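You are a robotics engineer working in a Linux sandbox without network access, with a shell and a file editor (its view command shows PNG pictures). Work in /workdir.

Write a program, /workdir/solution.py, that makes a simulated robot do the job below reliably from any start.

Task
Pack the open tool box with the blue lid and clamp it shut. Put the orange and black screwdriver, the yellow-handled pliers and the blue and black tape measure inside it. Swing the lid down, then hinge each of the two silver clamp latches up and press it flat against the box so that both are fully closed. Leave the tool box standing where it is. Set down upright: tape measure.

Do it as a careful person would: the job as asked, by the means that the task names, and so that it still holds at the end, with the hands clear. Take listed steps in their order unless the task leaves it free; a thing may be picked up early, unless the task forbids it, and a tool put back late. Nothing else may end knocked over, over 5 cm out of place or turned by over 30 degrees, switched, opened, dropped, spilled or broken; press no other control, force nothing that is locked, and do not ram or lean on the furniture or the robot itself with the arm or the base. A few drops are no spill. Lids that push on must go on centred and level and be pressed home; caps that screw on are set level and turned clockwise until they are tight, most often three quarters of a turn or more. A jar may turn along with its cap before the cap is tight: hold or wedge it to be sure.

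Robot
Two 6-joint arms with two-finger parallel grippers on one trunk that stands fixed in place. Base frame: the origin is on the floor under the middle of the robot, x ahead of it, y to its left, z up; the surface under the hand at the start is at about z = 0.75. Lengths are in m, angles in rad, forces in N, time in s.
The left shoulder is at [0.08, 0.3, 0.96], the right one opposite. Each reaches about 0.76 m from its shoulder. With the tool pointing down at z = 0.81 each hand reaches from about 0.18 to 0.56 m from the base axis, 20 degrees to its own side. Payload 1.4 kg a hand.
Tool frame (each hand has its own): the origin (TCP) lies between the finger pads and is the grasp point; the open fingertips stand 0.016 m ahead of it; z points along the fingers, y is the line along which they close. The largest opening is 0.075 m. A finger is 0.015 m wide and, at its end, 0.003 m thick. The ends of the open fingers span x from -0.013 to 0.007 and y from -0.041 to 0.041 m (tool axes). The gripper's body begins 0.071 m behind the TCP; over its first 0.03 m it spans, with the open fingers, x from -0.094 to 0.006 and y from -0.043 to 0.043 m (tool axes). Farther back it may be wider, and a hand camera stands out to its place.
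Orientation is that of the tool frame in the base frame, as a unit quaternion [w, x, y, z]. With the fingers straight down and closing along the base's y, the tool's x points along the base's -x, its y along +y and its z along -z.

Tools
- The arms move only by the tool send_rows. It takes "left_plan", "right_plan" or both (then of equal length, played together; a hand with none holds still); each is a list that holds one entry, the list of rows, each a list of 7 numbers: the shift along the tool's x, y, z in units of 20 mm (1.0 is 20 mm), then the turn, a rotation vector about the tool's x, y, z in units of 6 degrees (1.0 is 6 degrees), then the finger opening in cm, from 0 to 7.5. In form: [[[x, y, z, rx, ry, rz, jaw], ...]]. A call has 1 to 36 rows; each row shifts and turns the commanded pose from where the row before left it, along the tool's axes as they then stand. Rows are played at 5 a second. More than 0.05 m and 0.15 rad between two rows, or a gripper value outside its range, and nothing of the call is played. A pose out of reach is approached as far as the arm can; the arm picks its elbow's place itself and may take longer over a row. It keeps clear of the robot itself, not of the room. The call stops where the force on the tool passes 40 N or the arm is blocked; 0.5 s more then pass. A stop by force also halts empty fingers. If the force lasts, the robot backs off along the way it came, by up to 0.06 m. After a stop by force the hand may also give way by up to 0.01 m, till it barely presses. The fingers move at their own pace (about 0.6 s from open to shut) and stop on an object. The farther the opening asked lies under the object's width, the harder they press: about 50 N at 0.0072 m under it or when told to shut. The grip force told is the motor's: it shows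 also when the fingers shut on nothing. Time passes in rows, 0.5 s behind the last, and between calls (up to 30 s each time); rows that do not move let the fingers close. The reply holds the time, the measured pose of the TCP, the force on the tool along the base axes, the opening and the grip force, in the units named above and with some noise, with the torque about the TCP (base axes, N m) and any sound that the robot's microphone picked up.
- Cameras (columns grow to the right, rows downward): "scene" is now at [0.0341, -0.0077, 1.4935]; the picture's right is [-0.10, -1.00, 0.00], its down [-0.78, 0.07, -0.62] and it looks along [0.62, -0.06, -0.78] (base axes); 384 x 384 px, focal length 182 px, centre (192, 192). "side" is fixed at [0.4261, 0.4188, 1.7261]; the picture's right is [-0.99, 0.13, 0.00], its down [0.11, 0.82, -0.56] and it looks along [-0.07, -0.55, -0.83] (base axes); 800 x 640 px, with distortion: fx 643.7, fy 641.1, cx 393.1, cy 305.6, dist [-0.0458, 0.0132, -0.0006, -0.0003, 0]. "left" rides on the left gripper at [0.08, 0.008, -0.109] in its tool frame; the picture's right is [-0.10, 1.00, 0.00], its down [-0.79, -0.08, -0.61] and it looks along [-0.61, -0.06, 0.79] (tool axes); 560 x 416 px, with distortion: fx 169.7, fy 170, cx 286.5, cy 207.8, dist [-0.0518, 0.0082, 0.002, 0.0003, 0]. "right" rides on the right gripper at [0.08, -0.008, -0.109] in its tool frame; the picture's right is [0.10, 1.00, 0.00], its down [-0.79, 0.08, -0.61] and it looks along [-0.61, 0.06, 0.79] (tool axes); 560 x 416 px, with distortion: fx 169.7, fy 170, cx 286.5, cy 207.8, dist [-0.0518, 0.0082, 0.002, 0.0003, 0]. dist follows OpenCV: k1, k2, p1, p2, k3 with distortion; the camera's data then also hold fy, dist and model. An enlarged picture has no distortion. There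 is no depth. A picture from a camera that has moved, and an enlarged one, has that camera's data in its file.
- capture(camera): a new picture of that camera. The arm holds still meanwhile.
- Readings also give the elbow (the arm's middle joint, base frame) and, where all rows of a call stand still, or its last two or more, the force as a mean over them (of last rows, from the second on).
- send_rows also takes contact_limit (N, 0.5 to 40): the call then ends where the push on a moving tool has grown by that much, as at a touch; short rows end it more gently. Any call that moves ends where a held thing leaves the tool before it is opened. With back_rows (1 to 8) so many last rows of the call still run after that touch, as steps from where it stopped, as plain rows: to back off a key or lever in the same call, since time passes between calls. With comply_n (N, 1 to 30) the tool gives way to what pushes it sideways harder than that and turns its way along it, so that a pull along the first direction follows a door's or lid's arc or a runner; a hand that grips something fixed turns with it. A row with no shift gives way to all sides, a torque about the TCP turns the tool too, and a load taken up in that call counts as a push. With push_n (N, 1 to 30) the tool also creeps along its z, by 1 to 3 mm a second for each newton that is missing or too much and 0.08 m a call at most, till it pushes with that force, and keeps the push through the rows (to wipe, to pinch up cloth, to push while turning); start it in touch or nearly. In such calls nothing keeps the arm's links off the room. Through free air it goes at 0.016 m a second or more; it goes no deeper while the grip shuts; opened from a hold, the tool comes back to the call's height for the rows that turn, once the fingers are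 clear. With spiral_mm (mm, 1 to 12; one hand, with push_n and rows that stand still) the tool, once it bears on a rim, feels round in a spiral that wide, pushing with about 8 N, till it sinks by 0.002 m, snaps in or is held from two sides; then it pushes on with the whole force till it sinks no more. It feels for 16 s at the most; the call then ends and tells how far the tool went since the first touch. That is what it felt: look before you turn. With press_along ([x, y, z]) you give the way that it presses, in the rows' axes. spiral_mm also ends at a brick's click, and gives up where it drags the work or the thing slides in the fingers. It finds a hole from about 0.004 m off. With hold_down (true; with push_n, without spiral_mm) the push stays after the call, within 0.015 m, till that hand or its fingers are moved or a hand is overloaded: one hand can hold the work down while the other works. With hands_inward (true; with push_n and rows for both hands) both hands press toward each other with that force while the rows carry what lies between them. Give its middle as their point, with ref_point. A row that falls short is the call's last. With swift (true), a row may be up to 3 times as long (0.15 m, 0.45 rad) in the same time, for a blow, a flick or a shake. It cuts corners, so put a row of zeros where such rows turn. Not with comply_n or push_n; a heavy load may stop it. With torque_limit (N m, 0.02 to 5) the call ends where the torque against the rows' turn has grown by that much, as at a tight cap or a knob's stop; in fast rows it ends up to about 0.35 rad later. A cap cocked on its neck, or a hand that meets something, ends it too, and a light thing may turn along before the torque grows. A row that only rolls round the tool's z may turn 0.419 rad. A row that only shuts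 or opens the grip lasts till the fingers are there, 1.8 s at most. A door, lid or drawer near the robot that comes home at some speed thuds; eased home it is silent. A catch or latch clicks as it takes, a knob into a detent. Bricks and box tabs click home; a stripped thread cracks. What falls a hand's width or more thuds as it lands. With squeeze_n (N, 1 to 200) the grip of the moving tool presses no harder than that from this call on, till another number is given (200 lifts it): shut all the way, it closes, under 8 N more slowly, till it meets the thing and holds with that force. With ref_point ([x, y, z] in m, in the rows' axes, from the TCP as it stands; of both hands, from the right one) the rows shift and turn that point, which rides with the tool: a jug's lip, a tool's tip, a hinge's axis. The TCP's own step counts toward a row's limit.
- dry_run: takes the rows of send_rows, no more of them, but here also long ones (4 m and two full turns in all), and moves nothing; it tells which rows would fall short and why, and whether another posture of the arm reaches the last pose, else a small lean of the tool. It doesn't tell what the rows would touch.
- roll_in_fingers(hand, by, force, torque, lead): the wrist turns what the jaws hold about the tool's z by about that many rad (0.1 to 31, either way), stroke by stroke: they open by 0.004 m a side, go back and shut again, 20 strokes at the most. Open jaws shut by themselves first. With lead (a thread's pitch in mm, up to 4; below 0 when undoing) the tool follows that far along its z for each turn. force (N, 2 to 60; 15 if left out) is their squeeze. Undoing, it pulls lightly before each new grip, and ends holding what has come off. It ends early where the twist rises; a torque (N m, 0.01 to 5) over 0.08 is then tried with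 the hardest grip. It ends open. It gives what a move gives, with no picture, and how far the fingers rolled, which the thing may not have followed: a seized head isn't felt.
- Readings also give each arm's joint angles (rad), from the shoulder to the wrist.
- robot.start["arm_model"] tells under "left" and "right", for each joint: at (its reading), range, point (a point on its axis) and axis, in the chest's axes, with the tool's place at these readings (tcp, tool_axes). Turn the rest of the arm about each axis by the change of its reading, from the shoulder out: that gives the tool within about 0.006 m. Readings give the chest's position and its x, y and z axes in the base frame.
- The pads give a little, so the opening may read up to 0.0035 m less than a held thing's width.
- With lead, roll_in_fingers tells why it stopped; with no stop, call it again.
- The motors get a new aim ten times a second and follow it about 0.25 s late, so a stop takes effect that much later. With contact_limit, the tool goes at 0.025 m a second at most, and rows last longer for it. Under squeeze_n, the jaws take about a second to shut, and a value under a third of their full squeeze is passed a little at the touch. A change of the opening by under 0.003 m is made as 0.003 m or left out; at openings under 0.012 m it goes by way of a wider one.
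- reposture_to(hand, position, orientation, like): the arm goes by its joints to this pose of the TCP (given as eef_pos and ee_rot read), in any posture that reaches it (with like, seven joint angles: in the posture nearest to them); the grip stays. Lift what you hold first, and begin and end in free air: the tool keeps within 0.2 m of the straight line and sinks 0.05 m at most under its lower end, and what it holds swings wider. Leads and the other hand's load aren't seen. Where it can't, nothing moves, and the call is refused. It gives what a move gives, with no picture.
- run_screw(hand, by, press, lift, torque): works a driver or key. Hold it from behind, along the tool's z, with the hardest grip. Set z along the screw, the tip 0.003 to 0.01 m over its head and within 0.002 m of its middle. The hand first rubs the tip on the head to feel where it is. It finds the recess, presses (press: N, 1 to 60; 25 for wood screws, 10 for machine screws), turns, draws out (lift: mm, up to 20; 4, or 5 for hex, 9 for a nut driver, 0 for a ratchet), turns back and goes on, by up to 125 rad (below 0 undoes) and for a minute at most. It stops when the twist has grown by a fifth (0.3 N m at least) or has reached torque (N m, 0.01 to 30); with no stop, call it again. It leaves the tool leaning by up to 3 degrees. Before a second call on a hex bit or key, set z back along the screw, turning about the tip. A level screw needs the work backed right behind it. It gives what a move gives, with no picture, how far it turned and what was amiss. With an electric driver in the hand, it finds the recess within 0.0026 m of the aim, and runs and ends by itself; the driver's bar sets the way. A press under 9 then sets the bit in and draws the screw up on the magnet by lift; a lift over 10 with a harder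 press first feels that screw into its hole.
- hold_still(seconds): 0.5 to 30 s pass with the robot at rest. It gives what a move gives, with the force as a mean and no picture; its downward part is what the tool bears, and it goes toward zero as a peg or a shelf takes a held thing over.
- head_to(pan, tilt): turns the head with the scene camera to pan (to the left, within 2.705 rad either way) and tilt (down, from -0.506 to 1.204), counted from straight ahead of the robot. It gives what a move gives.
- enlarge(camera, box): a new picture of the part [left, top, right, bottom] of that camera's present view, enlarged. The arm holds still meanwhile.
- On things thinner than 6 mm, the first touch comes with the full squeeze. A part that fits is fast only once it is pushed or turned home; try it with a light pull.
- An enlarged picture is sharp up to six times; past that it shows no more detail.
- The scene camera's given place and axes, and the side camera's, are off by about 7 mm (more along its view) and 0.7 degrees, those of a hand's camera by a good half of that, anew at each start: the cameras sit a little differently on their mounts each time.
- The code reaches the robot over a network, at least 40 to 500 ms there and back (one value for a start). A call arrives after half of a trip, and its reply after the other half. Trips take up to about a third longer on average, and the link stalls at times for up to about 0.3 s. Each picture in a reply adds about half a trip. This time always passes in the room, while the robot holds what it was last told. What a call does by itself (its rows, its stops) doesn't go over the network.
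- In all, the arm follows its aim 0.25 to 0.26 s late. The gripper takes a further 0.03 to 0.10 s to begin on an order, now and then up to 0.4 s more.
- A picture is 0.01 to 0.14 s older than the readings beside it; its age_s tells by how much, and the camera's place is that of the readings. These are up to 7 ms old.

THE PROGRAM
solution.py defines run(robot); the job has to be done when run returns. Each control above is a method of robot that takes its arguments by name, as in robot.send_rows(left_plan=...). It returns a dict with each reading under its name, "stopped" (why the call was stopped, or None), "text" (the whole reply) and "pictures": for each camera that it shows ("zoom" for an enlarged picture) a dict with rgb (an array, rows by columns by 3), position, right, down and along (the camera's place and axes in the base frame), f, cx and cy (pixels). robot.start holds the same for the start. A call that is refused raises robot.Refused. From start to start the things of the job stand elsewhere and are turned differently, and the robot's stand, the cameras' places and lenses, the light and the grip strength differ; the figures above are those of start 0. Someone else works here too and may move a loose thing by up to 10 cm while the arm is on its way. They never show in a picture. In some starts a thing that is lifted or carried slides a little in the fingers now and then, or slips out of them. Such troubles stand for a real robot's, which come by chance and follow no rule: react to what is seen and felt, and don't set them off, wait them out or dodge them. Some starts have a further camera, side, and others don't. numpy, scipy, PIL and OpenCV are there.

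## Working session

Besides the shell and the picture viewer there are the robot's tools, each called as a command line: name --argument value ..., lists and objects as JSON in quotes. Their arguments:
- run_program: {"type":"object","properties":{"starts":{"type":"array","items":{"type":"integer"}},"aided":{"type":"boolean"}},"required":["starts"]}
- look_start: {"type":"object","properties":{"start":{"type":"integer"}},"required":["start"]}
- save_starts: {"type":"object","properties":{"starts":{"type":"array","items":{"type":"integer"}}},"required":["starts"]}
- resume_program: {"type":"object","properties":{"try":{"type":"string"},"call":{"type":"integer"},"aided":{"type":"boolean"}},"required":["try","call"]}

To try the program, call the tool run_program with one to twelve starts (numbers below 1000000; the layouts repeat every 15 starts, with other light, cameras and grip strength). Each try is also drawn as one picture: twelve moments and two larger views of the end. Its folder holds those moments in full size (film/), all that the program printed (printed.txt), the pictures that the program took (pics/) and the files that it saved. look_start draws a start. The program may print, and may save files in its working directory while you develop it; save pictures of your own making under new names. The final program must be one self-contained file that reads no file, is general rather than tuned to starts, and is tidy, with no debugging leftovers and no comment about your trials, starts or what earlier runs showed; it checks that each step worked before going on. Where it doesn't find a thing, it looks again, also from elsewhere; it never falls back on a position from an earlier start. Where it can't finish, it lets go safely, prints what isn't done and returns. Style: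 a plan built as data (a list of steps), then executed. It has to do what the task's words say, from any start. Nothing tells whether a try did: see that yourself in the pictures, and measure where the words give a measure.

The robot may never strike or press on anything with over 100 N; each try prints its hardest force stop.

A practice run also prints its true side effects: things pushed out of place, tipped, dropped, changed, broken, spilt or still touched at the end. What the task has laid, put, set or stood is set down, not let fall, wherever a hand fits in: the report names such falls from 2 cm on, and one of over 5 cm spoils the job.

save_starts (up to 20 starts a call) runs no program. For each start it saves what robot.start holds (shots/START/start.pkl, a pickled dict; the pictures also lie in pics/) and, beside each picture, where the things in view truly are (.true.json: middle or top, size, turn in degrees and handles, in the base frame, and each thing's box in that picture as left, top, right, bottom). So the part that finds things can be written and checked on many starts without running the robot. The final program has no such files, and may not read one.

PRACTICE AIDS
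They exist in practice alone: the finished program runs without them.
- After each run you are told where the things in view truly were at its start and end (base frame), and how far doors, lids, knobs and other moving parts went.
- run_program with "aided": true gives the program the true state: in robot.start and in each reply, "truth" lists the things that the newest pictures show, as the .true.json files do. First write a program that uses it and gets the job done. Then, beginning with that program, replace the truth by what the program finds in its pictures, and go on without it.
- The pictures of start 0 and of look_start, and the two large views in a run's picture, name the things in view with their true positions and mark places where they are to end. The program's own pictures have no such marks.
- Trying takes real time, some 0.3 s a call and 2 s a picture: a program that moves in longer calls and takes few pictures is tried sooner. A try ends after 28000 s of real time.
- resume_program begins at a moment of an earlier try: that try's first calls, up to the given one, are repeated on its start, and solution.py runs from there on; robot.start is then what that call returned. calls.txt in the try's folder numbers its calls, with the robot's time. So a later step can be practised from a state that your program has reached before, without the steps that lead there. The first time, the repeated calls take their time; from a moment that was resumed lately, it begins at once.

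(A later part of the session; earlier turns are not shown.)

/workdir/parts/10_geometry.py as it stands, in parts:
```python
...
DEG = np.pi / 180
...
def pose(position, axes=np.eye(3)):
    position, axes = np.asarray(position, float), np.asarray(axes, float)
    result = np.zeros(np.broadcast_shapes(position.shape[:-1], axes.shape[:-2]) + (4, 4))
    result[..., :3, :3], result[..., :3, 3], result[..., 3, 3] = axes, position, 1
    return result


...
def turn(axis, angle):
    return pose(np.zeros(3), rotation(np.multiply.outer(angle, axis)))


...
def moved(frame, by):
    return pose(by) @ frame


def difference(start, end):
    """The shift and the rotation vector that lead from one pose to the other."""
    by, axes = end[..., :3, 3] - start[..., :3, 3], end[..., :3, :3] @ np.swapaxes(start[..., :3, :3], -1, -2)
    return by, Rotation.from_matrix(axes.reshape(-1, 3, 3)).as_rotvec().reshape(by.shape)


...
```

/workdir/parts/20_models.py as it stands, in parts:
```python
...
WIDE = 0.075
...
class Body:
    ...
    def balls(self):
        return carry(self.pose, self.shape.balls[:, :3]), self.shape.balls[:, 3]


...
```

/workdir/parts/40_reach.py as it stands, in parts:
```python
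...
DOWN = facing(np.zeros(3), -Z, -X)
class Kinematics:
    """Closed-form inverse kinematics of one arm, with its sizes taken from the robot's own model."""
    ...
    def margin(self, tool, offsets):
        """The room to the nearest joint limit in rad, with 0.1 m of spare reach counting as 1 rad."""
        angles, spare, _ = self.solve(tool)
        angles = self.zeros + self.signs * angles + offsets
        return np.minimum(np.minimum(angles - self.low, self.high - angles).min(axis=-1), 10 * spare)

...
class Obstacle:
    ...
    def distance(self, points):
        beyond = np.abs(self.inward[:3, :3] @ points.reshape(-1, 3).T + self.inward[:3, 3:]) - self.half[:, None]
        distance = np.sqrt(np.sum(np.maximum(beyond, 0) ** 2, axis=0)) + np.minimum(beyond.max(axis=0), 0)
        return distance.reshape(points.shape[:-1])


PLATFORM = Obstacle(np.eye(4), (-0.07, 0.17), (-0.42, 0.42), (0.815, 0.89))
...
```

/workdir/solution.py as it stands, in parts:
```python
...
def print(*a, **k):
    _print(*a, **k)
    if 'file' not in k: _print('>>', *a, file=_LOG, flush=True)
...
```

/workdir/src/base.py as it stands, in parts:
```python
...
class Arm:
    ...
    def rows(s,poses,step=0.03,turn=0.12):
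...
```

```bash
cd /workdir && cat > lg.sh <<'E'
#!/bin/bash
# lg.sh run [width] [from-regex] : log without calibration noise
awk -v pat="===== ${3:-put the screw}" '$0~pat{p=1} p' runs/$1/log.txt | grep -v "grip 0.075\|find .* True" | cut -c1-${2:-200}
E
./lg.sh 022_start6 190 "put the pliers" | head -64; for s in 8 9; do echo; ./lg.sh 022_start$s 190 "put the pliers" | awk '/something is in/{print;exit} {print}' | tail -14; done
```

```text
[83 222s] ===== put the pliers in the box
[83 222s] PLAN pliers grip 2 left rating 0.75 z [-0.13  0.31 -0.94] y [-0.04 -0.95 -0.31] rest [-228 -148    3] y145
[85 251s] 028_sight.pkl left sup 0.90 n 40 err [ 3.  -1.2  3.6] [ 0.2 -0.   0.1] 
[85 251s]   follow True sup 0.94 n 95 0 [-233  196    0] y-89
[88 256s] 029_sight.pkl left sup 1.00 n 33 err [ 1.6 -1.   4.4] [0.1 0.  0. ] 
[88 256s]   follow True sup 0.84 n 80 0 [-235  190    0] y-91
[97 267s]   lowered mm [-0.2 -0.5  2.3] deg [ 0.1  0.2 -0.2] aim-read [  1.  -0. -12.] F [-4.9  2.3  5.7] fz [2, 1, 0, 2, 2, 3, 4, 8, 6]
[98 270s]   grip 0 12 -> 0.0149
[99 271s]   grip 0 200 -> 0.0143
[101 273s] 030_sight.pkl left sup 0.59 n 34 err [-0.  -0.8  1.6] [-0.  0. -0.] INHAND off [1. 5. 0.] tilt 3 vs 2 yaw -135 vs -125
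[103 280s] 031_sight.pkl left sup 0.62 n 47 err [ 1.4  2.4 -0.2] [ 0.1 -0.1  0. ] INHAND off [-5. 13. -0.] tilt 18 vs 17 yaw 88 vs 100
[107 285s] 032_sight.pkl left sup 0.37 n 43 err [0. 0. 0.] [0. 0. 0.] INHAND off [-5.  9. -1.] tilt 9 vs 7 yaw 89 vs 101
[115 294s]   lowered mm [-0.8  0.4  2.8] deg [ 0.2  0.3 -0.2] aim-read [ 1. -0. -5.] F [0.2 1.7 0.7] fz [0, -1, -1, -1, -1, 1, 3, 1]
[116 296s]   grip 0.028 200 -> 0.0281
[120 308s] 033_scene.pkl box [ 0.526 -0.157] -44.6 lid 105 
      TRUE box [ 0.516 -0.163] -45 | 105.0 | 90.0 | 90.0 | cros [71 53 19] y167 t22 | plie [-225 -145    8] y134 t1 | tape [-231    1   33] y-90 t1
[120 308s] ===== put the pliers in the box
[120 308s] PLAN pliers grip 0 right rating 0.96 z [-0.48 -0.09 -0.87] y [-0.13  0.99 -0.02] rest [ 34 -10   4] y171
[122 320s] 034_sight.pkl right sup 0.67 n 70 err [-1.4  0.1 -0.8] [ 0. -0.  0.] 
[122 320s]   follow True sup 0.97 n 105 0 [-237 -151    0] y134
[124 325s] 035_sight.pkl right sup 0.56 n 32 err [-0.3  0.1 -0.6] [-0.   0.  -0.1] 
[124 325s]   follow True sup 0.95 n 106 0 [-237 -150    0] y134
[125 328s] TEXT right hand out of reach, approached as far as the arm can: row 1 (row 1: the arm would meet the robot's body; short by 0.008 m and 0.017 rad)
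[126 329s] TEXT right hand out of reach, approached as far as the arm can: row 1 (row 1: the arm would meet the robot's body; short by 0.005 m and 0.017 rad)
[127 330s] TEXT right hand out of reach, approached as far as the arm can: row 1 (row 1: the arm would meet the robot's body; short by 0.005 m and 0.017 rad)
[128 331s] TEXT right hand out of reach, approached as far as the arm can: row 1 (row 1: the arm would meet the robot's body; short by 0.004 m and 0.017 rad)
[130 333s] TEXT right hand out of reach, approached as far as the arm can: row 1 (row 1: the arm would meet the robot's body; short by 0.007 m and 0.0 rad)
[131 334s] TEXT right hand out of reach, approached as far as the arm can: row 1 (row 1: the arm would meet the robot's body; short by 0.007 m and 0.0 rad)
[132 335s] TEXT right hand out of reach, approached as far as the arm can: row 1 (row 1: the arm would meet the robot's body; short by 0.006 m and 0.0 rad)
[133 336s]   lowered mm [ 4.7 -1.9 33.3] deg [ 0.6  0.1 -1.1] aim-read [-33.  13. -33.] F [ 0.7  1.8 -2.4] fz [1, 2, 2, 2, 2, 2, 1, 1, -2]
>> While trying to put the pliers in the box: the fingers do not get down beside the pliers.
[137 348s] 036_scene.pkl box [ 0.525 -0.157] -44.6 lid 105 
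      TRUE box [ 0.516 -0.163] -45 | 105.0 | 90.0 | 90.0 | cros [71 53 19] y167 t22 | plie [-225 -145    8] y134 t1 | tape [-231    1   33] y-90 t1
[137 348s] ===== put the pliers in the box
[137 348s] PLAN pliers grip 0 right rating 0.94 z [-0.48 -0.11 -0.87] y [-0.12  0.99 -0.06] rest [40 -9  4] y170
[139 361s] 037_sight.pkl right sup 0.92 n 89 err [ 1.4 -1.4  0.3] [-0.  -0.1 -0. ] 
[139 361s]   follow True sup 1.00 n 98 0 [-233 -151    0] y134
[145 370s] 038_sight.pkl right sup 0.79 n 39 err [ 2.3 -1.1 -2.2] [-0.1 -0.  -0.1] 
[145 370s]   follow True sup 0.96 n 103 0 [-233 -149    0] y134
[146 373s] TEXT right hand out of reach, approached as far as the arm can: row 1 (row 1: the arm would meet the robot's body; short by 0.01 m and 0.017 rad)
[150 377s] TEXT right hand out of reach, approached as far as the arm can: row 1 (row 1: the arm would meet the robot's body; short by 0.006 m and 0.0 rad)
[151 378s] TEXT right hand out of reach, approached as far as the arm can: row 1 (row 1: the arm would meet the robot's body; short by 0.006 m and 0.0 rad)
[152 379s] TEXT right hand out of reach, approached as far as the arm can: row 1 (row 1: the arm would meet the robot's body; short by 0.007 m and 0.0 rad)
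[153 380s] TEXT right hand out of reach, approached as far as the arm can: row 1 (row 1: the arm would meet the robot's body; short by 0.006 m and 0.0 rad)
[154 381s] TEXT right hand out of reach, approached as far as the arm can: row 1 (row 1: the arm would meet the robot's body; short by 0.005 m and 0.0 rad)
[154 381s]   lowered mm [ 1.6  0.5 33.2] deg [ 0.7 -0.2 -0.3] aim-read [-34.  13. -62.] F [ 0.5  1.4 -0.3] fz [0, 0, -1, 0, 1, 0, 0, -1, 0]
>> While trying to put the pliers in the box: the fingers do not get down beside the pliers.
[158 393s] 039_scene.pkl box [ 0.525 -0.157] -44.6 lid 105 
      TRUE box [ 0.516 -0.163] -45 | 105.0 | 90.0 | 90.0 | cros [71 53 19] y167 t22 | plie [-225 -145    8] y134 t1 | tape [-231    1   33] y-90 t1
[158 393s] ===== put the pliers in the box
[158 393s] PLAN pliers grip 0 right rating 0.91 z [-0.45 -0.1  -0.89] y [-0.11  0.99 -0.05] rest [ 41 -10   4] y167
[160 406s] 040_sight.pkl right sup 0.94 n 86 err [ 0.8 -1.7 -0.3] [-0.1 -0.1  0. ] 
[160 406s]   follow True sup 0.99 n 104 0 [-233 -151    0] y134
[166 415s] 041_sight.pkl right sup 0.78 n 36 err [ 1.8 -1.4 -1.8] [-0.  -0.1 -0. ] 
[166 415s]   follow True sup 0.97 n 105 0 [-233 -150    0] y135
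[167 418s] TEXT right hand out of reach, approached as far as the arm can: row 1 (row 1: the arm would meet the robot's body; short by 0.004 m and 0.017 rad)
[172 423s] TEXT right hand out of reach, approached as far as the arm can: row 1 (row 1: the arm would meet the robot's body; short by 0.004 m and 0.0 rad)
[173 424s] TEXT right hand out of reach, approached as far as the arm can: row 1 (row 1: the arm would meet the robot's body; short by 0.007 m and 0.0 rad)
[174 425s] TEXT right hand out of reach, approached as far as the arm can: row 1 (row 1: the arm would meet the robot's body; short by 0.007 m and 0.0 rad)
[175 426s]   lowered mm [ 5.3  1.6 50.4] deg [ 0.4 -0.3 -0.1] aim-read [-45.  12. -80.] F [ 1.3  1.4 -0.2] fz [2, 1, 1, 0, 2, 2, 2, 2, 0]
>> While trying to put the pliers in the box: the fingers do not get down beside the pliers.
[179 438s] 042_scene.pkl box [ 0.525 -0.157] -44.6 lid 105 
      TRUE box [ 0.516 -0.163] -45 | 105.0 | 90.0 | 90.0 | cros [71 53 19] y167 t22 | plie [-225 -145    8] y134 t1 | tape [-231    1   33] y-90 t1
[179 438s] ===== put the pliers in the box

[87 240s]   follow True sup 0.83 n 78 0 [-231  190    0] y-91
[95 249s]   lowered mm [-1.5  0.3  0.1] deg [-0.1  0.4 -0.3] aim-read [ -1.  -2. -14.] F [-0.2  1.4  4.7] fz [1, 1, 2, 2, 3, 6, 6, 5]
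[96 252s]   grip 0 12 -> 0.0156
[97 253s]   grip 0 200 -> 0.0152
[99 255s] 030_sight.pkl left sup 0.38 n 21 err [0. 0. 0.] [0. 0. 0.] INHAND off [-20. -14.  -1.] tilt 4 vs 4 yaw -136 vs -148
[101 262s] 031_sight.pkl left sup 0.45 n 49 err [0. 0. 0.] [0. 0. 0.] INHAND off [  6. -31.  -6.] tilt 10 vs 9 yaw 89 vs 76
[106 266s] 032_sight.pkl left sup 0.43 n 49 err [0. 0. 0.] [0. 0. 0.] INHAND off [  5. -28.  -7.] tilt 11 vs 10 yaw 89 vs 77
[113 273s]   lowered mm [-1.  -1.  19.5] deg [-0.5  0.1 -0.2] aim-read [ 2.  4. -7.] F [-1.3  2.2  0.8] fz [-1, -2, 0, 0, 2, 3, 1]
[114 273s] 033_sight.pkl left sup 0.43 n 49 err [0. 0. 0.] [0. 0. 0.] INHAND off [  6. -29.  -6.] tilt 10 vs 9 yaw 89 vs 77
[116 280s] 034_sight.pkl left sup 0.79 n 33 err [ 0.3 -2.4  0.2] [ 0.2 -0.   0.1] INHAND off [-21. -15.  -1.] tilt 2 vs 2 yaw -136 vs -148
[120 283s] 035_sight.pkl left sup 0.83 n 30 err [-0.6 -2.1  0.9] [ 0.2  0.  -0. ] INHAND off [-22. -15.  -2.] tilt 1 vs 0 yaw -136 vs -148
[127 290s]   lowered mm [1.3 0.1 1.1] deg [-0.2 -0.4  0.3] aim-read [ 2. -5. -7.] F [3.4 0.8 2.4] fz [0, -1, 0, 1, 2, 4, 2]
[128 291s]   grip 0.028 200 -> 0.0281
>> While trying to put the pliers in the box: something is in the way of the pliers.

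[83 222s]   follow True sup 0.86 n 83 0 [-233  199    0] y-92
[93 232s]   lowered mm [ 0.2  0.7 -1.8] deg [-0.1  0.   0. ] aim-read [ -3.  -1. -13.] F [-4.3  0.7  4.4] fz [0, 1, -1, 0, 0, 0, 2, 3, 6, 4]
[94 235s]   grip 0 12 -> 0.0139
[95 236s]   grip 0 200 -> 0.0134
[97 238s] 030_sight.pkl left sup 0.00 n 0 err [0. 0. 0.] [0. 0. 0.] INHAND off [-8. -2.  1.] tilt 4 vs 3 yaw -137 vs -149
[99 245s] 031_sight.pkl left sup 0.59 n 46 err [1.8 4.2 1.1] [-0.1 -0.2  0.4] INHAND off [ -1. -34.  -8.] tilt 9 vs 7 yaw 97 vs 85
[104 249s] 032_sight.pkl left sup 0.65 n 49 err [0.6 3.5 0.6] [-0.  -0.1  0.4] INHAND off [ -1. -34.  -8.] tilt 9 vs 7 yaw 96 vs 84
[111 255s]   lowered mm [-0.9  0.8 17.9] deg [ 0.1  0.2 -0.1] aim-read [ 2. -1. -4.] F [ 1.2 -1.3  1.1] fz [-2, -2, 0, -1, 2, 3, 1]
[112 255s] 033_sight.pkl left sup 0.60 n 47 err [ 0.1  2.7 -0.6] [-0.  -0.   0.2] INHAND off [ -0. -33.  -6.] tilt 8 vs 7 yaw 95 vs 84
[114 262s] 034_sight.pkl left sup 0.96 n 23 err [-0.9 -2.6  0. ] [ 0.2 -0.  -0. ] INHAND off [-9. -4.  1.] tilt 2 vs 2 yaw -138 vs -150
[117 264s] 035_sight.pkl left sup 0.00 n 0 err [0. 0. 0.] [0. 0. 0.] INHAND off [-7. -0.  2.] tilt 1 vs 0 yaw -137 vs -149
[126 272s]   lowered mm [ 1.3 -0.6 -1.7] deg [-0.  -0.2  0.1] aim-read [ 1. -3. -4.] F [1.6 1.  2.1] fz [-1, -1, -1, -1, 0, 0, 2, 4, 2]
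[127 274s]   grip 0.028 200 -> 0.0284
>> While trying to put the pliers in the box: something is in the way of the pliers.
```

```bash
cd /workdir && cat parts/10_geometry.py parts/20_models.py parts/30_vision.py parts/40_reach.py > solution.py && cat >> solution.py <<'E'
import pickle
def run(robot):
    st=robot.start; k=Kinematics(st['arm_model']['right'],np.array(st['chest position']))
    w,x,y,z=st['right_ee_rot']; cur=pose(st['right_eef_pos'],Rotation.from_quat([x,y,z,w]).as_matrix())
    rng=np.random.default_rng(1); N=200000
    p=rng.uniform([.12,-.4,.765,-.9,-.9,-3.1],[.36,.1,.95,.9,.9,3.1],(N,6))
    T=pose(p[:,:3])@turn(Y,p[:,3])@turn(X,p[:,4])@turn(Z,p[:,5])@DOWN
    T=T[k.margin(T,np.zeros(6))>.1]
    c,r=k.balls(T,WIDE); d=PLATFORM.distance(c)-r; m=d.min(axis=1)
    T=T[(m>-.02)&(m<.045)][:260]; out=[]
    for t in T:
        via=moved(t,[.08,0,.0]); rows=[]
        for a,b in ((cur,via),(via,t)):
            by,spin=difference(a,b); rows.append([*(by@a[:3,:3]/.02),*(spin@a[:3,:3]/(6*DEG)),7.5])
        rep=robot.dry_run(right_plan=[rows]); out.append((t,rep['text']))
    pickle.dump(out,open('dry.pkl','wb'))
    for t,x in out[:3]: print(x)
    print({k:v for k,v in rep.items() if k!='text'})
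E
```

```text
(no output)
```

run_program --starts '[6]' --aided true

```text
start 6: the program ran to its end; ended at 84 s after 260 calls; force stops 0; side effects: none; picture: runs/023_start6/film.png
truly, at the start (base frame, m): cross screwdriver middle [0.212, -0.141, 0.765], turned -135.0 degrees; tool box top [0.516, -0.163, 0.754], turned -45.0 degrees; pliers middle [0.489, 0.146, 0.758], turned -135.0 degrees; tape measure middle [0.353, 0.001, 0.783], turned -135.0 degrees; tool box lid middle [0.636, -0.043, 0.965], turned to 105.0 degrees (shut 0.0, open 105.0); left tool box latch middle [0.341, -0.179, 0.832], turned to 90.0 degrees (shut 0.0, open 90.0); right tool box latch middle [0.5, -0.337, 0.832], turned to 90.0 degrees (shut 0.0, open 90.0); tool box middle [0.513, -0.166, 0.811], turned -45.0 degrees; violet test lamp middle [0.425, -0.546, 0.792], turned 97.0 degrees; test lamp switch middle [0.393, -0.55, 0.779], turned to 7.0 degrees (shut -7.0, open 7.0); tracker power switch middle [0.315, -0.668, 0.8], turned to -7.0 degrees (shut -7.0, open 7.0); violet test lamp cord middle [0.145, -0.615, 0.756]; log key middle [0.279, -0.704, 0.798], slid to -0.0 (shut 0.0, open 0.005)
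truly, at the end (base frame, m): cross screwdriver middle [0.212, -0.141, 0.765], turned -135.0 degrees; tool box top [0.516, -0.163, 0.754], turned -45.0 degrees; pliers middle [0.489, 0.146, 0.758], turned -135.0 degrees; tape measure middle [0.353, 0.001, 0.783], turned -135.0 degrees; tool box lid middle [0.636, -0.043, 0.965], turned to 105.0 degrees (shut 0.0, open 105.0); left tool box latch middle [0.341, -0.179, 0.832], turned to 90.0 degrees (shut 0.0, open 90.0); right tool box latch middle [0.5, -0.337, 0.832], turned to 90.0 degrees (shut 0.0, open 90.0); tool box middle [0.513, -0.166, 0.811], turned -45.0 degrees; violet test lamp middle [0.425, -0.546, 0.792], turned 97.0 degrees; test lamp switch middle [0.393, -0.55, 0.779], turned to 7.0 degrees (shut -7.0, open 7.0); tracker power switch middle [0.315, -0.668, 0.8], turned to -7.0 degrees (shut -7.0, open 7.0); violet test lamp cord middle [0.145, -0.615, 0.756]; log key middle [0.279, -0.704, 0.798], slid to -0.0 (shut 0.0, open 0.005)
truly, parts that move: tool box lid turns from 0 (shut) to 105 (open) degrees: 105 at the start, 105 to 105 on the way, 105 at the end; left tool box latch turns from 0 (shut) to 90 (open) degrees: 90 at the start, 90 to 90 on the way, 90 at the end; right tool box latch turns from 0 (shut) to 90 (open) degrees: 90 at the start, 90 to 90 on the way, 90 at the end; test lamp switch turns from -7 (shut) to 7 (open) degrees: 7 at the start, 7 to 7 on the way, 7 at the end; tracker power switch turns from -7 (shut) to 7 (open) degrees: -7 at the start, -7 to -7 on the way, -7 at the end; log key slides from 0 (shut) to 5 (open) mm: -0 at the start, -0 to -0 on the way, -0 at the end
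 the arm would meet the robot's body; short by 0.005 m and 0.0 rad; no clear posture reaches the last pose from here)", 'truth': [{'name': 'cross screwdriver', 'centre': [0.212, -0.141, 0.765], 'size': [0.204, 0.034, 0.031], 'yaw': -135.0, 'tilt': 0, 'foot_top_z': [0.75, 0.781], 'handles': [[0.252, -0.101, 0.765]]}, {'name': 'tool box', 'top': [0.516, -0.163, 0.754], 'size': [0.376, 0.18], 'yaw': -45.0}, {'name': 'pliers', 'centre': [0.489, 0.146, 0.758], 'size': [0.173, 0.04, 0.016], 'yaw': -135.0, 'tilt': 1, 'foot_top_z': [0.748, 0.767], 'handles': [[0.523, 0.169, 0.757]]}, {'name': 'tape measure', 'centre': [0.353, 0.001, 0.783], 'size': [0.072, 0.032, 0.067], 'yaw': -135.0, 'tilt': 1, 'foot_top_z': [0.75, 0.817]}, {'name': 'tool box lid', 'centre': [0.636, -0.043, 0.965], 'handles': [[0.631, -0.048, 1.076]], 'moves': 'turns', 'axis': [-0.71, 0.71, 0.0], 'pivot': [0.588, -0.091, 0.874], 'now': 105.0, 'shut_open': [0.0, 105.0]}, {'name': 'left tool box latch', 'centre': [0.341, -0.179, 0.832], 'handles': [[0.329, -0.192, 0.824]], 'moves': 'turns', 'axis': [0.71, -0.71, 0.0], 'pivot': [0.363, -0.158, 0.841], 'now': 90.0, 'shut_open': [0.0, 90.0]}, {'name': 'right tool box latch', 'centre': [0.5, -0.337, 0.832], 'handles': [[0.487, -0.35, 0.824]], 'moves': 'turns', 'axis': [0.71, -0.71, 0.0], 'pivot': [0.521, -0.316, 0.841], 'now': 90.0, 'shut_open': [0.0, 90.0]}, {'name': 'tool box', 'centre': [0.513, -0.166, 0.811], 'size': [0.4, 0.209, 0.123], 'yaw': -45.0, 'tilt': 0, 'foot_top_z': [0.75, 0.873]}, {'name': 'violet test lamp', 'centre': [0.425, -0.546, 0.792], 'size': [0.072, 0.122, 0.083], 'yaw': 97.0, 'tilt': 0, 'foot_top_z': [0.75, 0.833]}, {'name': 'test lamp switch', 'centre': [0.393, -0.55, 0.779], 'handles': [[0.406, -0.548, 0.779]], 'moves': 'turns', 'axis': [-0.12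, 0.99, 0.0], 'pivot': [0.393, -0.55, 0.778], 'now': 7.0, 'shut_open': [-7.0, 7.0]}, {'name': 'tracker power switch', 'centre': [0.315, -0.668, 0.8], 'handles': [[0.306, -0.659, 0.804]], 'moves': 'turns', 'axis': [-0.71, -0.71, 0.0], 'pivot': [0.315, -0.668, 0.799], 'now': -7.0, 'shut_open': [-7.0, 7.0]}, {'name': 'violet test lamp cord', 'centre': [0.145, -0.615, 0.756], 'corners': [[0.374, -0.513, 0.76], [0.374, -0.513, 0.76], [-0.042, -0.735, 0.774], [-0.042, -0.735, 0.781]], 'top_z': 0.795}, {'name': 'log key', 'centre': [0.279, -0.704, 0.798], 'handles': [[0.279, -0.704, 0.804]], 'moves': 'slides', 'axis': [0.0, 0.0, -1.0], 'now': -0.0, 'shut_open': [0.0, 0.005]}], 'pictures': {}}
```

```bash
cd /workdir && ls && wc -l parts/*.py && cat build.sh && cat parts/00_head.py parts/10_geometry.py parts/20_models.py
```

```text
__pycache__
brief.py
build.sh
bundle.py
cal.py
debug.py
dev.py
lg.sh
mont.py
off.py
ov.py
parts
pics
rect.py
runs
shots
show.py
show_truth.py
solution.py
src
start0
sub.py
t.py
t2.py
t3.py
t4.py
t5.py
t6.py
t7.py
t8.py
tile.py
v
    7 parts/00_head.py
  153 parts/10_geometry.py
  157 parts/20_models.py
  202 parts/30_vision.py
  122 parts/40_reach.py
  210 parts/50_arm.py
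  239 parts/60_planning.py
  103 parts/70_scene.py
  259 parts/80_job.py
 1452 total
#!/bin/bash
# ./build.sh [debug [extra files]]
cd /workdir; cat parts/*.py > solution.py
if [ "$1" = debug ]; then shift; cat debug.py "$@" >> solution.py; fi
python3 -m py_compile solution.py && wc -l solution.py
"""Packs a screwdriver, pliers and a tape measure into a tool box, shuts the lid and clamps both latches.

The head's camera finds the box and the things. Grasps and paths are searched for among those that the
arms can reach with room to spare. The joints are soft and their readings are off, so before each
delicate move the hand's own camera takes its bearings on the box. The job is a list of steps, each
with a check; a step whose check fails is taken up again from a fresh look.
"""
from contextlib import suppress
from dataclasses import dataclass
from functools import partial
from typing import Callable

import cv2
import numpy as np
from scipy.optimize import least_squares
from scipy.spatial import ConvexHull
from scipy.spatial.transform import Rotation

X, Y, Z = np.eye(3)
DEG = np.pi / 180
RANDOM = np.random.default_rng(0)


# ---------------------------------------------------------------------------------------------
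# Geometry. A pose is a 4 x 4 matrix; most helpers also take stacks of poses.
# ---------------------------------------------------------------------------------------------

def unit(v):
    return v / np.linalg.norm(v, axis=-1, keepdims=True)


def dot(a, b):
    return np.sum(a * b, axis=-1)


def wrap(angle):
    return (angle + np.pi) % (2 * np.pi) - np.pi


def pose(position, axes=np.eye(3)):
    position, axes = np.asarray(position, float), np.asarray(axes, float)
    result = np.zeros(np.broadcast_shapes(position.shape[:-1], axes.shape[:-2]) + (4, 4))
    result[..., :3, :3], result[..., :3, 3], result[..., 3, 3] = axes, position, 1
    return result


def shift(x=0.0, y=0.0, z=0.0):
    return pose(np.stack(np.broadcast_arrays(x, y, z), axis=-1))


def rotation(spin):
    spin = np.asarray(spin, float)
    return Rotation.from_rotvec(spin.reshape(-1, 3)).as_matrix().reshape(spin.shape + (3,))


def turn(axis, angle):
    return pose(np.zeros(3), rotation(np.multiply.outer(angle, axis)))


def facing(position, z, x):
    """The pose whose z axis is z and whose x axis comes closest to x."""
    z = unit(z)
    y = unit(np.cross(z, x))
    return pose(position, np.column_stack([np.cross(y, z), y, z]))


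def inverse(frame):
    axes = np.swapaxes(frame[..., :3, :3], -1, -2)
    return pose(-(axes @ frame[..., :3, 3:])[..., 0], axes)


def carry(frame, points):
    """Points of a frame, in the coordinates that the frame is given in."""
    return np.atleast_2d(points) @ np.swapaxes(frame[..., :3, :3], -1, -2) + frame[..., None, :3, 3]


def moved(frame, by):
    return pose(by) @ frame


def difference(start, end):
    """The shift and the rotation vector that lead from one pose to the other."""
    by, axes = end[..., :3, 3] - start[..., :3, 3], end[..., :3, :3] @ np.swapaxes(start[..., :3, :3], -1, -2)
    return by, Rotation.from_matrix(axes.reshape(-1, 3, 3)).as_rotvec().reshape(by.shape)


def nudged(frame, by, spin):
    """The pose shifted, and turned about its own origin."""
    return pose(frame[..., :3, 3] + by, rotation(spin) @ frame[..., :3, :3])


def between(start, end, step, angle):
    """Evenly spaced poses after start up to end, at most a step and an angle apart."""
    by, spin = difference(start, end)
    count = max(1, int(np.ceil(max(np.linalg.norm(by) / step, np.linalg.norm(spin) / angle))))
    share = np.arange(1, count + 1)[:, None] / count
    return nudged(start, share * by, share * spin)


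def heading(frame):
    return np.arctan2(frame[..., 1, 0], frame[..., 0, 0])


class Solid:
    """A convex part of one colour. Without a colour it only hides edges."""

    def __init__(self, corners, colour=None):
        hull = ConvexHull(corners)
        self.corners, self.colour, self.planes = hull.points[hull.vertices], colour, hull.equations
        edges = [(*np.delete(hull.simplices[face], k), face, other)
                 for face, others in enumerate(hull.neighbors) for k, other in enumerate(others)
                 if other > face and self.planes[face, :3] @ self.planes[other, :3] < 0.99999]
        self.edge_ends = hull.points[np.array(edges)[:, :2]]
        self.edge_faces = np.array(edges)[:, 2:]
        self.planes_once = self.planes[np.unique(self.planes.round(6), axis=0, return_index=True)[1]]

    def placed(self, frame):
        return Solid(carry(frame, self.corners), self.colour)

    def outline(self, eye, spacing):
        """Points on the outline as seen from the eye, a given angle apart, with their edges' ways."""
        front = self.planes @ np.append(eye, 1) > 0
        ends = self.edge_ends[front[self.edge_faces[:, 0]] != front[self.edge_faces[:, 1]]]
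        rays = unit(ends - eye)
        spans = np.linalg.norm(rays[:, 1] - rays[:, 0], axis=1)
        marks = np.arange(spacing / 2, spans.sum(), spacing)
        edge = np.searchsorted(spans.cumsum(), marks)
        share = (spans.cumsum()[edge] - marks) / spans[edge]
        first, way = ends[edge, 0], ends[edge, 1] - ends[edge, 0]
        outward = np.cross(first - eye, way)
        side = np.sign(np.sum(outward * (first - self.corners.mean(axis=0)), axis=1, keepdims=True))
        return first + share[:, None] * way, unit(way) * side

    def entry(self, eye, points):
        """Where the rays from the eye through the points enter the solid (1 at the point itself)."""
        height = self.planes_once @ np.append(eye, 1)
        rate = (points - eye) @ self.planes_once[:, :3].T + 1e-12
        crossing = -height / rate
        enter = np.where(rate < 0, crossing, -np.inf).max(axis=1)
        leave = np.where(rate > 0, crossing, np.inf).min(axis=1)
        return np.where((enter < leave) & (leave > 0), enter, np.inf)


def block(xs, ys, zs, colour=None):
    return Solid([(x, y, z) for x in xs for y in ys for z in zs], colour)


def rod(sections, colour=None):
    """A round part along x, from sections (x, y, z, radius)."""
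    around = np.linspace(0, 2 * np.pi, 12, endpoint=False)
    return Solid([(x, y + r * np.cos(a), z + r * np.sin(a)) for x, y, z, r in sections for a in around], colour)


def slab(profile, ys, colour=None):
    """A profile of points (x, z) drawn out along y."""
    return Solid([(x, y, z) for x, z in profile for y in ys], colour)


def arc(x, z, radius, first=0, last=360):
    return [(x + radius * np.cos(a), z + radius * np.sin(a)) for a in np.arange(first, last + 1, 20) * DEG]


# ---------------------------------------------------------------------------------------------
# Shapes. Each thing has its origin on the surface that it rests on, x along it and z up.
# ---------------------------------------------------------------------------------------------

TABLE = 0.75
WIDE = 0.075
FULL_GAPE = 25 * DEG

# The tool box: x along it, y from the latches to the hinge.
BOX_X, BOX_Y, RIM, WALL = 0.2, 0.1, 0.123, 0.004
LID_THICK, LID_OPEN = 0.052, 105 * DEG
LATCH_X, LATCH_OPEN, LATCH_RAISED = 0.112, 90 * DEG, 15 * DEG
WALLS = ([((-BOX_X, BOX_X), ys, (0, RIM)) for ys in ((-BOX_Y, WALL - BOX_Y), (BOX_Y - WALL, BOX_Y))]
         + [(xs, (-BOX_Y, BOX_Y), (0, RIM)) for xs in ((-BOX_X, WALL - BOX_X), (BOX_X - WALL, BOX_X))])


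def lid_frame(angle):
    """On the hinge; the lid lies along -y, and z points out of its top."""
    return shift(0, 0.102, 0.124) @ turn(-X, angle)


def latch_frame(side, angle):
    """On a latch's pin; the latch lies along z, and y points to its inner face."""
    return shift(side * LATCH_X, -0.105, 0.091) @ turn(X, angle)


BODY = block((-BOX_X, BOX_X), (-BOX_Y, BOX_Y), (0, RIM), 'dark')
LID = block((-BOX_X, BOX_X), (-0.202, -0.002), (0, LID_THICK), 'blue')
LATCH = block((-0.02, 0.02), (-0.011, -0.008), (0.004, 0.05), 'light')


def tool_box(lid, latches):
    """The box's solids in its own frame; latches maps each side, -1 or 1, to that latch's angle."""
    return [BODY, LID.placed(lid_frame(lid))] + [LATCH.placed(latch_frame(*latch)) for latch in latches.items()]


@dataclass(frozen=True, eq=False)
class Grip:
    """A place on a thing for the fingers, and what holding it there makes of the thing."""
    spot: np.ndarray    # the pose between the fingertips, which close along its y
    seat: np.ndarray    # the same on the thing as it is held
    outcome: int        # which of its shapes the thing has when held
    width: float        # between the closed fingers
    opening: float      # of the fingers, on the way in
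    leeway: tuple       # how far the hand may lean sideways, be twisted, and lie off the spot
    rock: float         # how far the thing may lean sideways as it is set down
    drawback: float = 0.0

    @property
    def loose(self):
        return min(self.width + 0.018, self.opening)


@dataclass(frozen=True, eq=False)
class Shape:
    """One way in which a thing can lie."""
    solids: list
    mark: tuple         # the colour that gives it away, and the middle of that colour
    balls: np.ndarray   # rows of (x, y, z, radius) of balls that cover it
    grips: list         # the first is the one that it is packed by
    upright: bool = False


@dataclass(frozen=True, eq=False)
class Thing:
    name: str
    shapes: list        # the first is the one that it is packed in
    berth: tuple        # the stretches of x and y in the box that are kept for it


@dataclass(frozen=True, eq=False)
class Body:
    """A thing's shape at a pose, or at each of a stack of poses."""
    shape: Shape
    pose: np.ndarray

    def carried(self, frame):
        return Body(self.shape, frame @ self.pose)

    def solids(self):
        return [solid.placed(self.pose) for solid in self.shape.solids]

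    def balls(self):
        return carry(self.pose, self.shape.balls[:, :3]), self.shape.balls[:, 3]


def screwdriver():
    solids = [rod([(x, 0, 0.0155, radius) for x, radius in sections], colour) for colour, sections in (
        ('orange', [(-0.055, 0.007), (-0.051, 0.013), (-0.045, 0.016), (-0.038, 0.0163)]),
        ('dark', [(-0.038, 0.0163), (0.002, 0.0163), (0.027, 0.0128)]),
        ('orange', [(0.027, 0.0125), (0.045, 0.013), (0.051, 0.009)]),
        (None, [(0.051, 0.003), (0.152, 0.003)]))]
    balls = np.array([(x, 0, 0.0155, 0.017) for x in (-0.038, -0.012, 0.014, 0.038)]
                     + [(x, 0, 0.0155, 0.007) for x in (0.065, 0.085, 0.105, 0.125, 0.146)])
    handle = shift(z=0.0155)
    grip = Grip(handle, handle, 0, 0.032, 0.06, (16 * DEG, 30 * DEG, 0.02), 25 * DEG)
    return Shape(solids, ('orange', (0, 0, 0.016)), balls, [grip])


def pliers(gape):
    """Pliers that stand open by an angle. Held by both handles they shut; held by one they may fall open."""
    def half(side, angle):
        return shift(0.044) @ turn(Z, -side * angle / 2) @ shift(-0.044)

    solids, balls, grips = [], [], []
    for side in (-1, 1):
        frame = half(side, gape)
        parts = [rod([(x, side * y, 0.008, radius) for x, y, radius in sections], 'yellow') for sections in (
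            [(-0.088, 0.0215, 0.0045), (-0.084, 0.0217, 0.006), (-0.04, 0.021, 0.0063)],
            [(-0.04, 0.021, 0.0063), (-0.01, 0.0175, 0.0065), (0.013, 0.0135, 0.007)])]
        solids += [part.placed(frame) for part in parts + [block((0.016, 0.085), (-0.011, 0.011), (0.002, 0.013))]]
        cover = np.array([(x, side * 0.019, 0.008, 0.009) for x in (-0.08, -0.06, -0.04, -0.02, 0)]
                         + [(x, -side * 0.003, 0.008, 0.011) for x in (0.03, 0.053, 0.075)])
        balls.append(np.column_stack([carry(frame, cover[:, :3]), cover[:, 3]]))
        handle = shift(-0.015, side * 0.018, 0.008) @ turn(Z, -side * 6.5 * DEG)
        grips.append(Grip(frame @ handle, half(side, FULL_GAPE) @ handle, -1, 0.014, 0.028,
                          (20 * DEG, 10 * DEG, 0.006), 14 * DEG, drawback=0.4))
    x, y, z = carry(half(1, gape), [0.003, 0.0225, 0.008])[0]
    both = Grip(shift(x, 0, z), shift(0.003, 0, z), 0, 0.046, min(2 * y + 0.023, WIDE), (4 * DEG, 8 * DEG, 0.002), 20 * DEG)
    return Shape(solids, ('yellow', (-0.038, 0, 0.008)), np.vstack(balls), [both] + grips)


def tape_measure():
    solids = [slab([(-0.033, 0), (0.035, 0), (0.036, 0.02), *arc(0, 0.033, 0.035, 0, 180)], (-0.0145, 0.0145), 'dark'),
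              slab(arc(0, 0.033, 0.0265), (-0.0155, -0.0145), 'azure'),
              slab(arc(0, 0.033, 0.0265), (0.0145, 0.0155), 'azure'),
              rod([(0.035, 0, 0, 0.0095), (0.039, 0, 0, 0.008)], 'azure').placed(shift(z=0.033) @ turn(Y, -54 * DEG))]
    balls = np.array([(x, 0, z, 0.022) for x in (-0.018, 0.018) for z in (0.016, 0.044)])
    sides = shift(z=0.036)
    grip = Grip(sides, sides, 0, 0.033, WIDE, (20 * DEG, 0, 0.006), 4 * DEG)
    return Shape(solids, ('azure', (0, 0, 0.04)), balls, [grip], upright=True)


THINGS = (Thing('screwdriver', [screwdriver()], ((-0.06, 0.16), (0.03, 0.08))),
          Thing('pliers', [pliers(gape) for gape in np.linspace(0, FULL_GAPE, 7)], ((-0.06, 0.14), (-0.07, 0.0))),
          Thing('tape measure', [tape_measure()], ((-0.19, -0.085), (-0.055, 0.035))))


def fingers(opening):
    """The two fingers in the tool frame: wedges, straight on the camera's side and slanted on the other."""
    sections = [[(x, opening / 2 + y, z) for x in xs for y in (0.0004, thickness)] for z, xs, thickness in (
        (0.016, (0.0048, -0.0053), 0.0032), (0.0046, (0.0033, -0.0169), 0.0056),
        (-0.03, (0.0067, -0.038), 0.0129), (-0.05, (0.008, -0.08), 0.024))]
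    return [Solid(np.vstack(sections[k:k + 2]) * [1, side, 1], colour)
            for side in (-1, 1) for k, colour in enumerate(('dark', 'dark', None))]


def hand_screens(tool, opening):
    """What a hand hides from its own camera, with a little to spare."""
    parts = [Solid([(x, side * (opening / 2 + y), z) for y, z, xs in (
        (-0.003, 0.02, (0.009, -0.008)), (0.006, 0.02, (0.009, -0.008)),
        (-0.003, -0.066, (0.009, -0.09)), (0.034, -0.06, (0.009, -0.09))) for x in xs]) for side in (-1, 1)]
    parts += [block((-0.095, 0.004), (-0.048, 0.048), (-0.105, -0.052)),
              block((-0.076, -0.012), (-0.032, 0.032), (-0.22, -0.1))]
    return [part.placed(tool) for part in parts]
```

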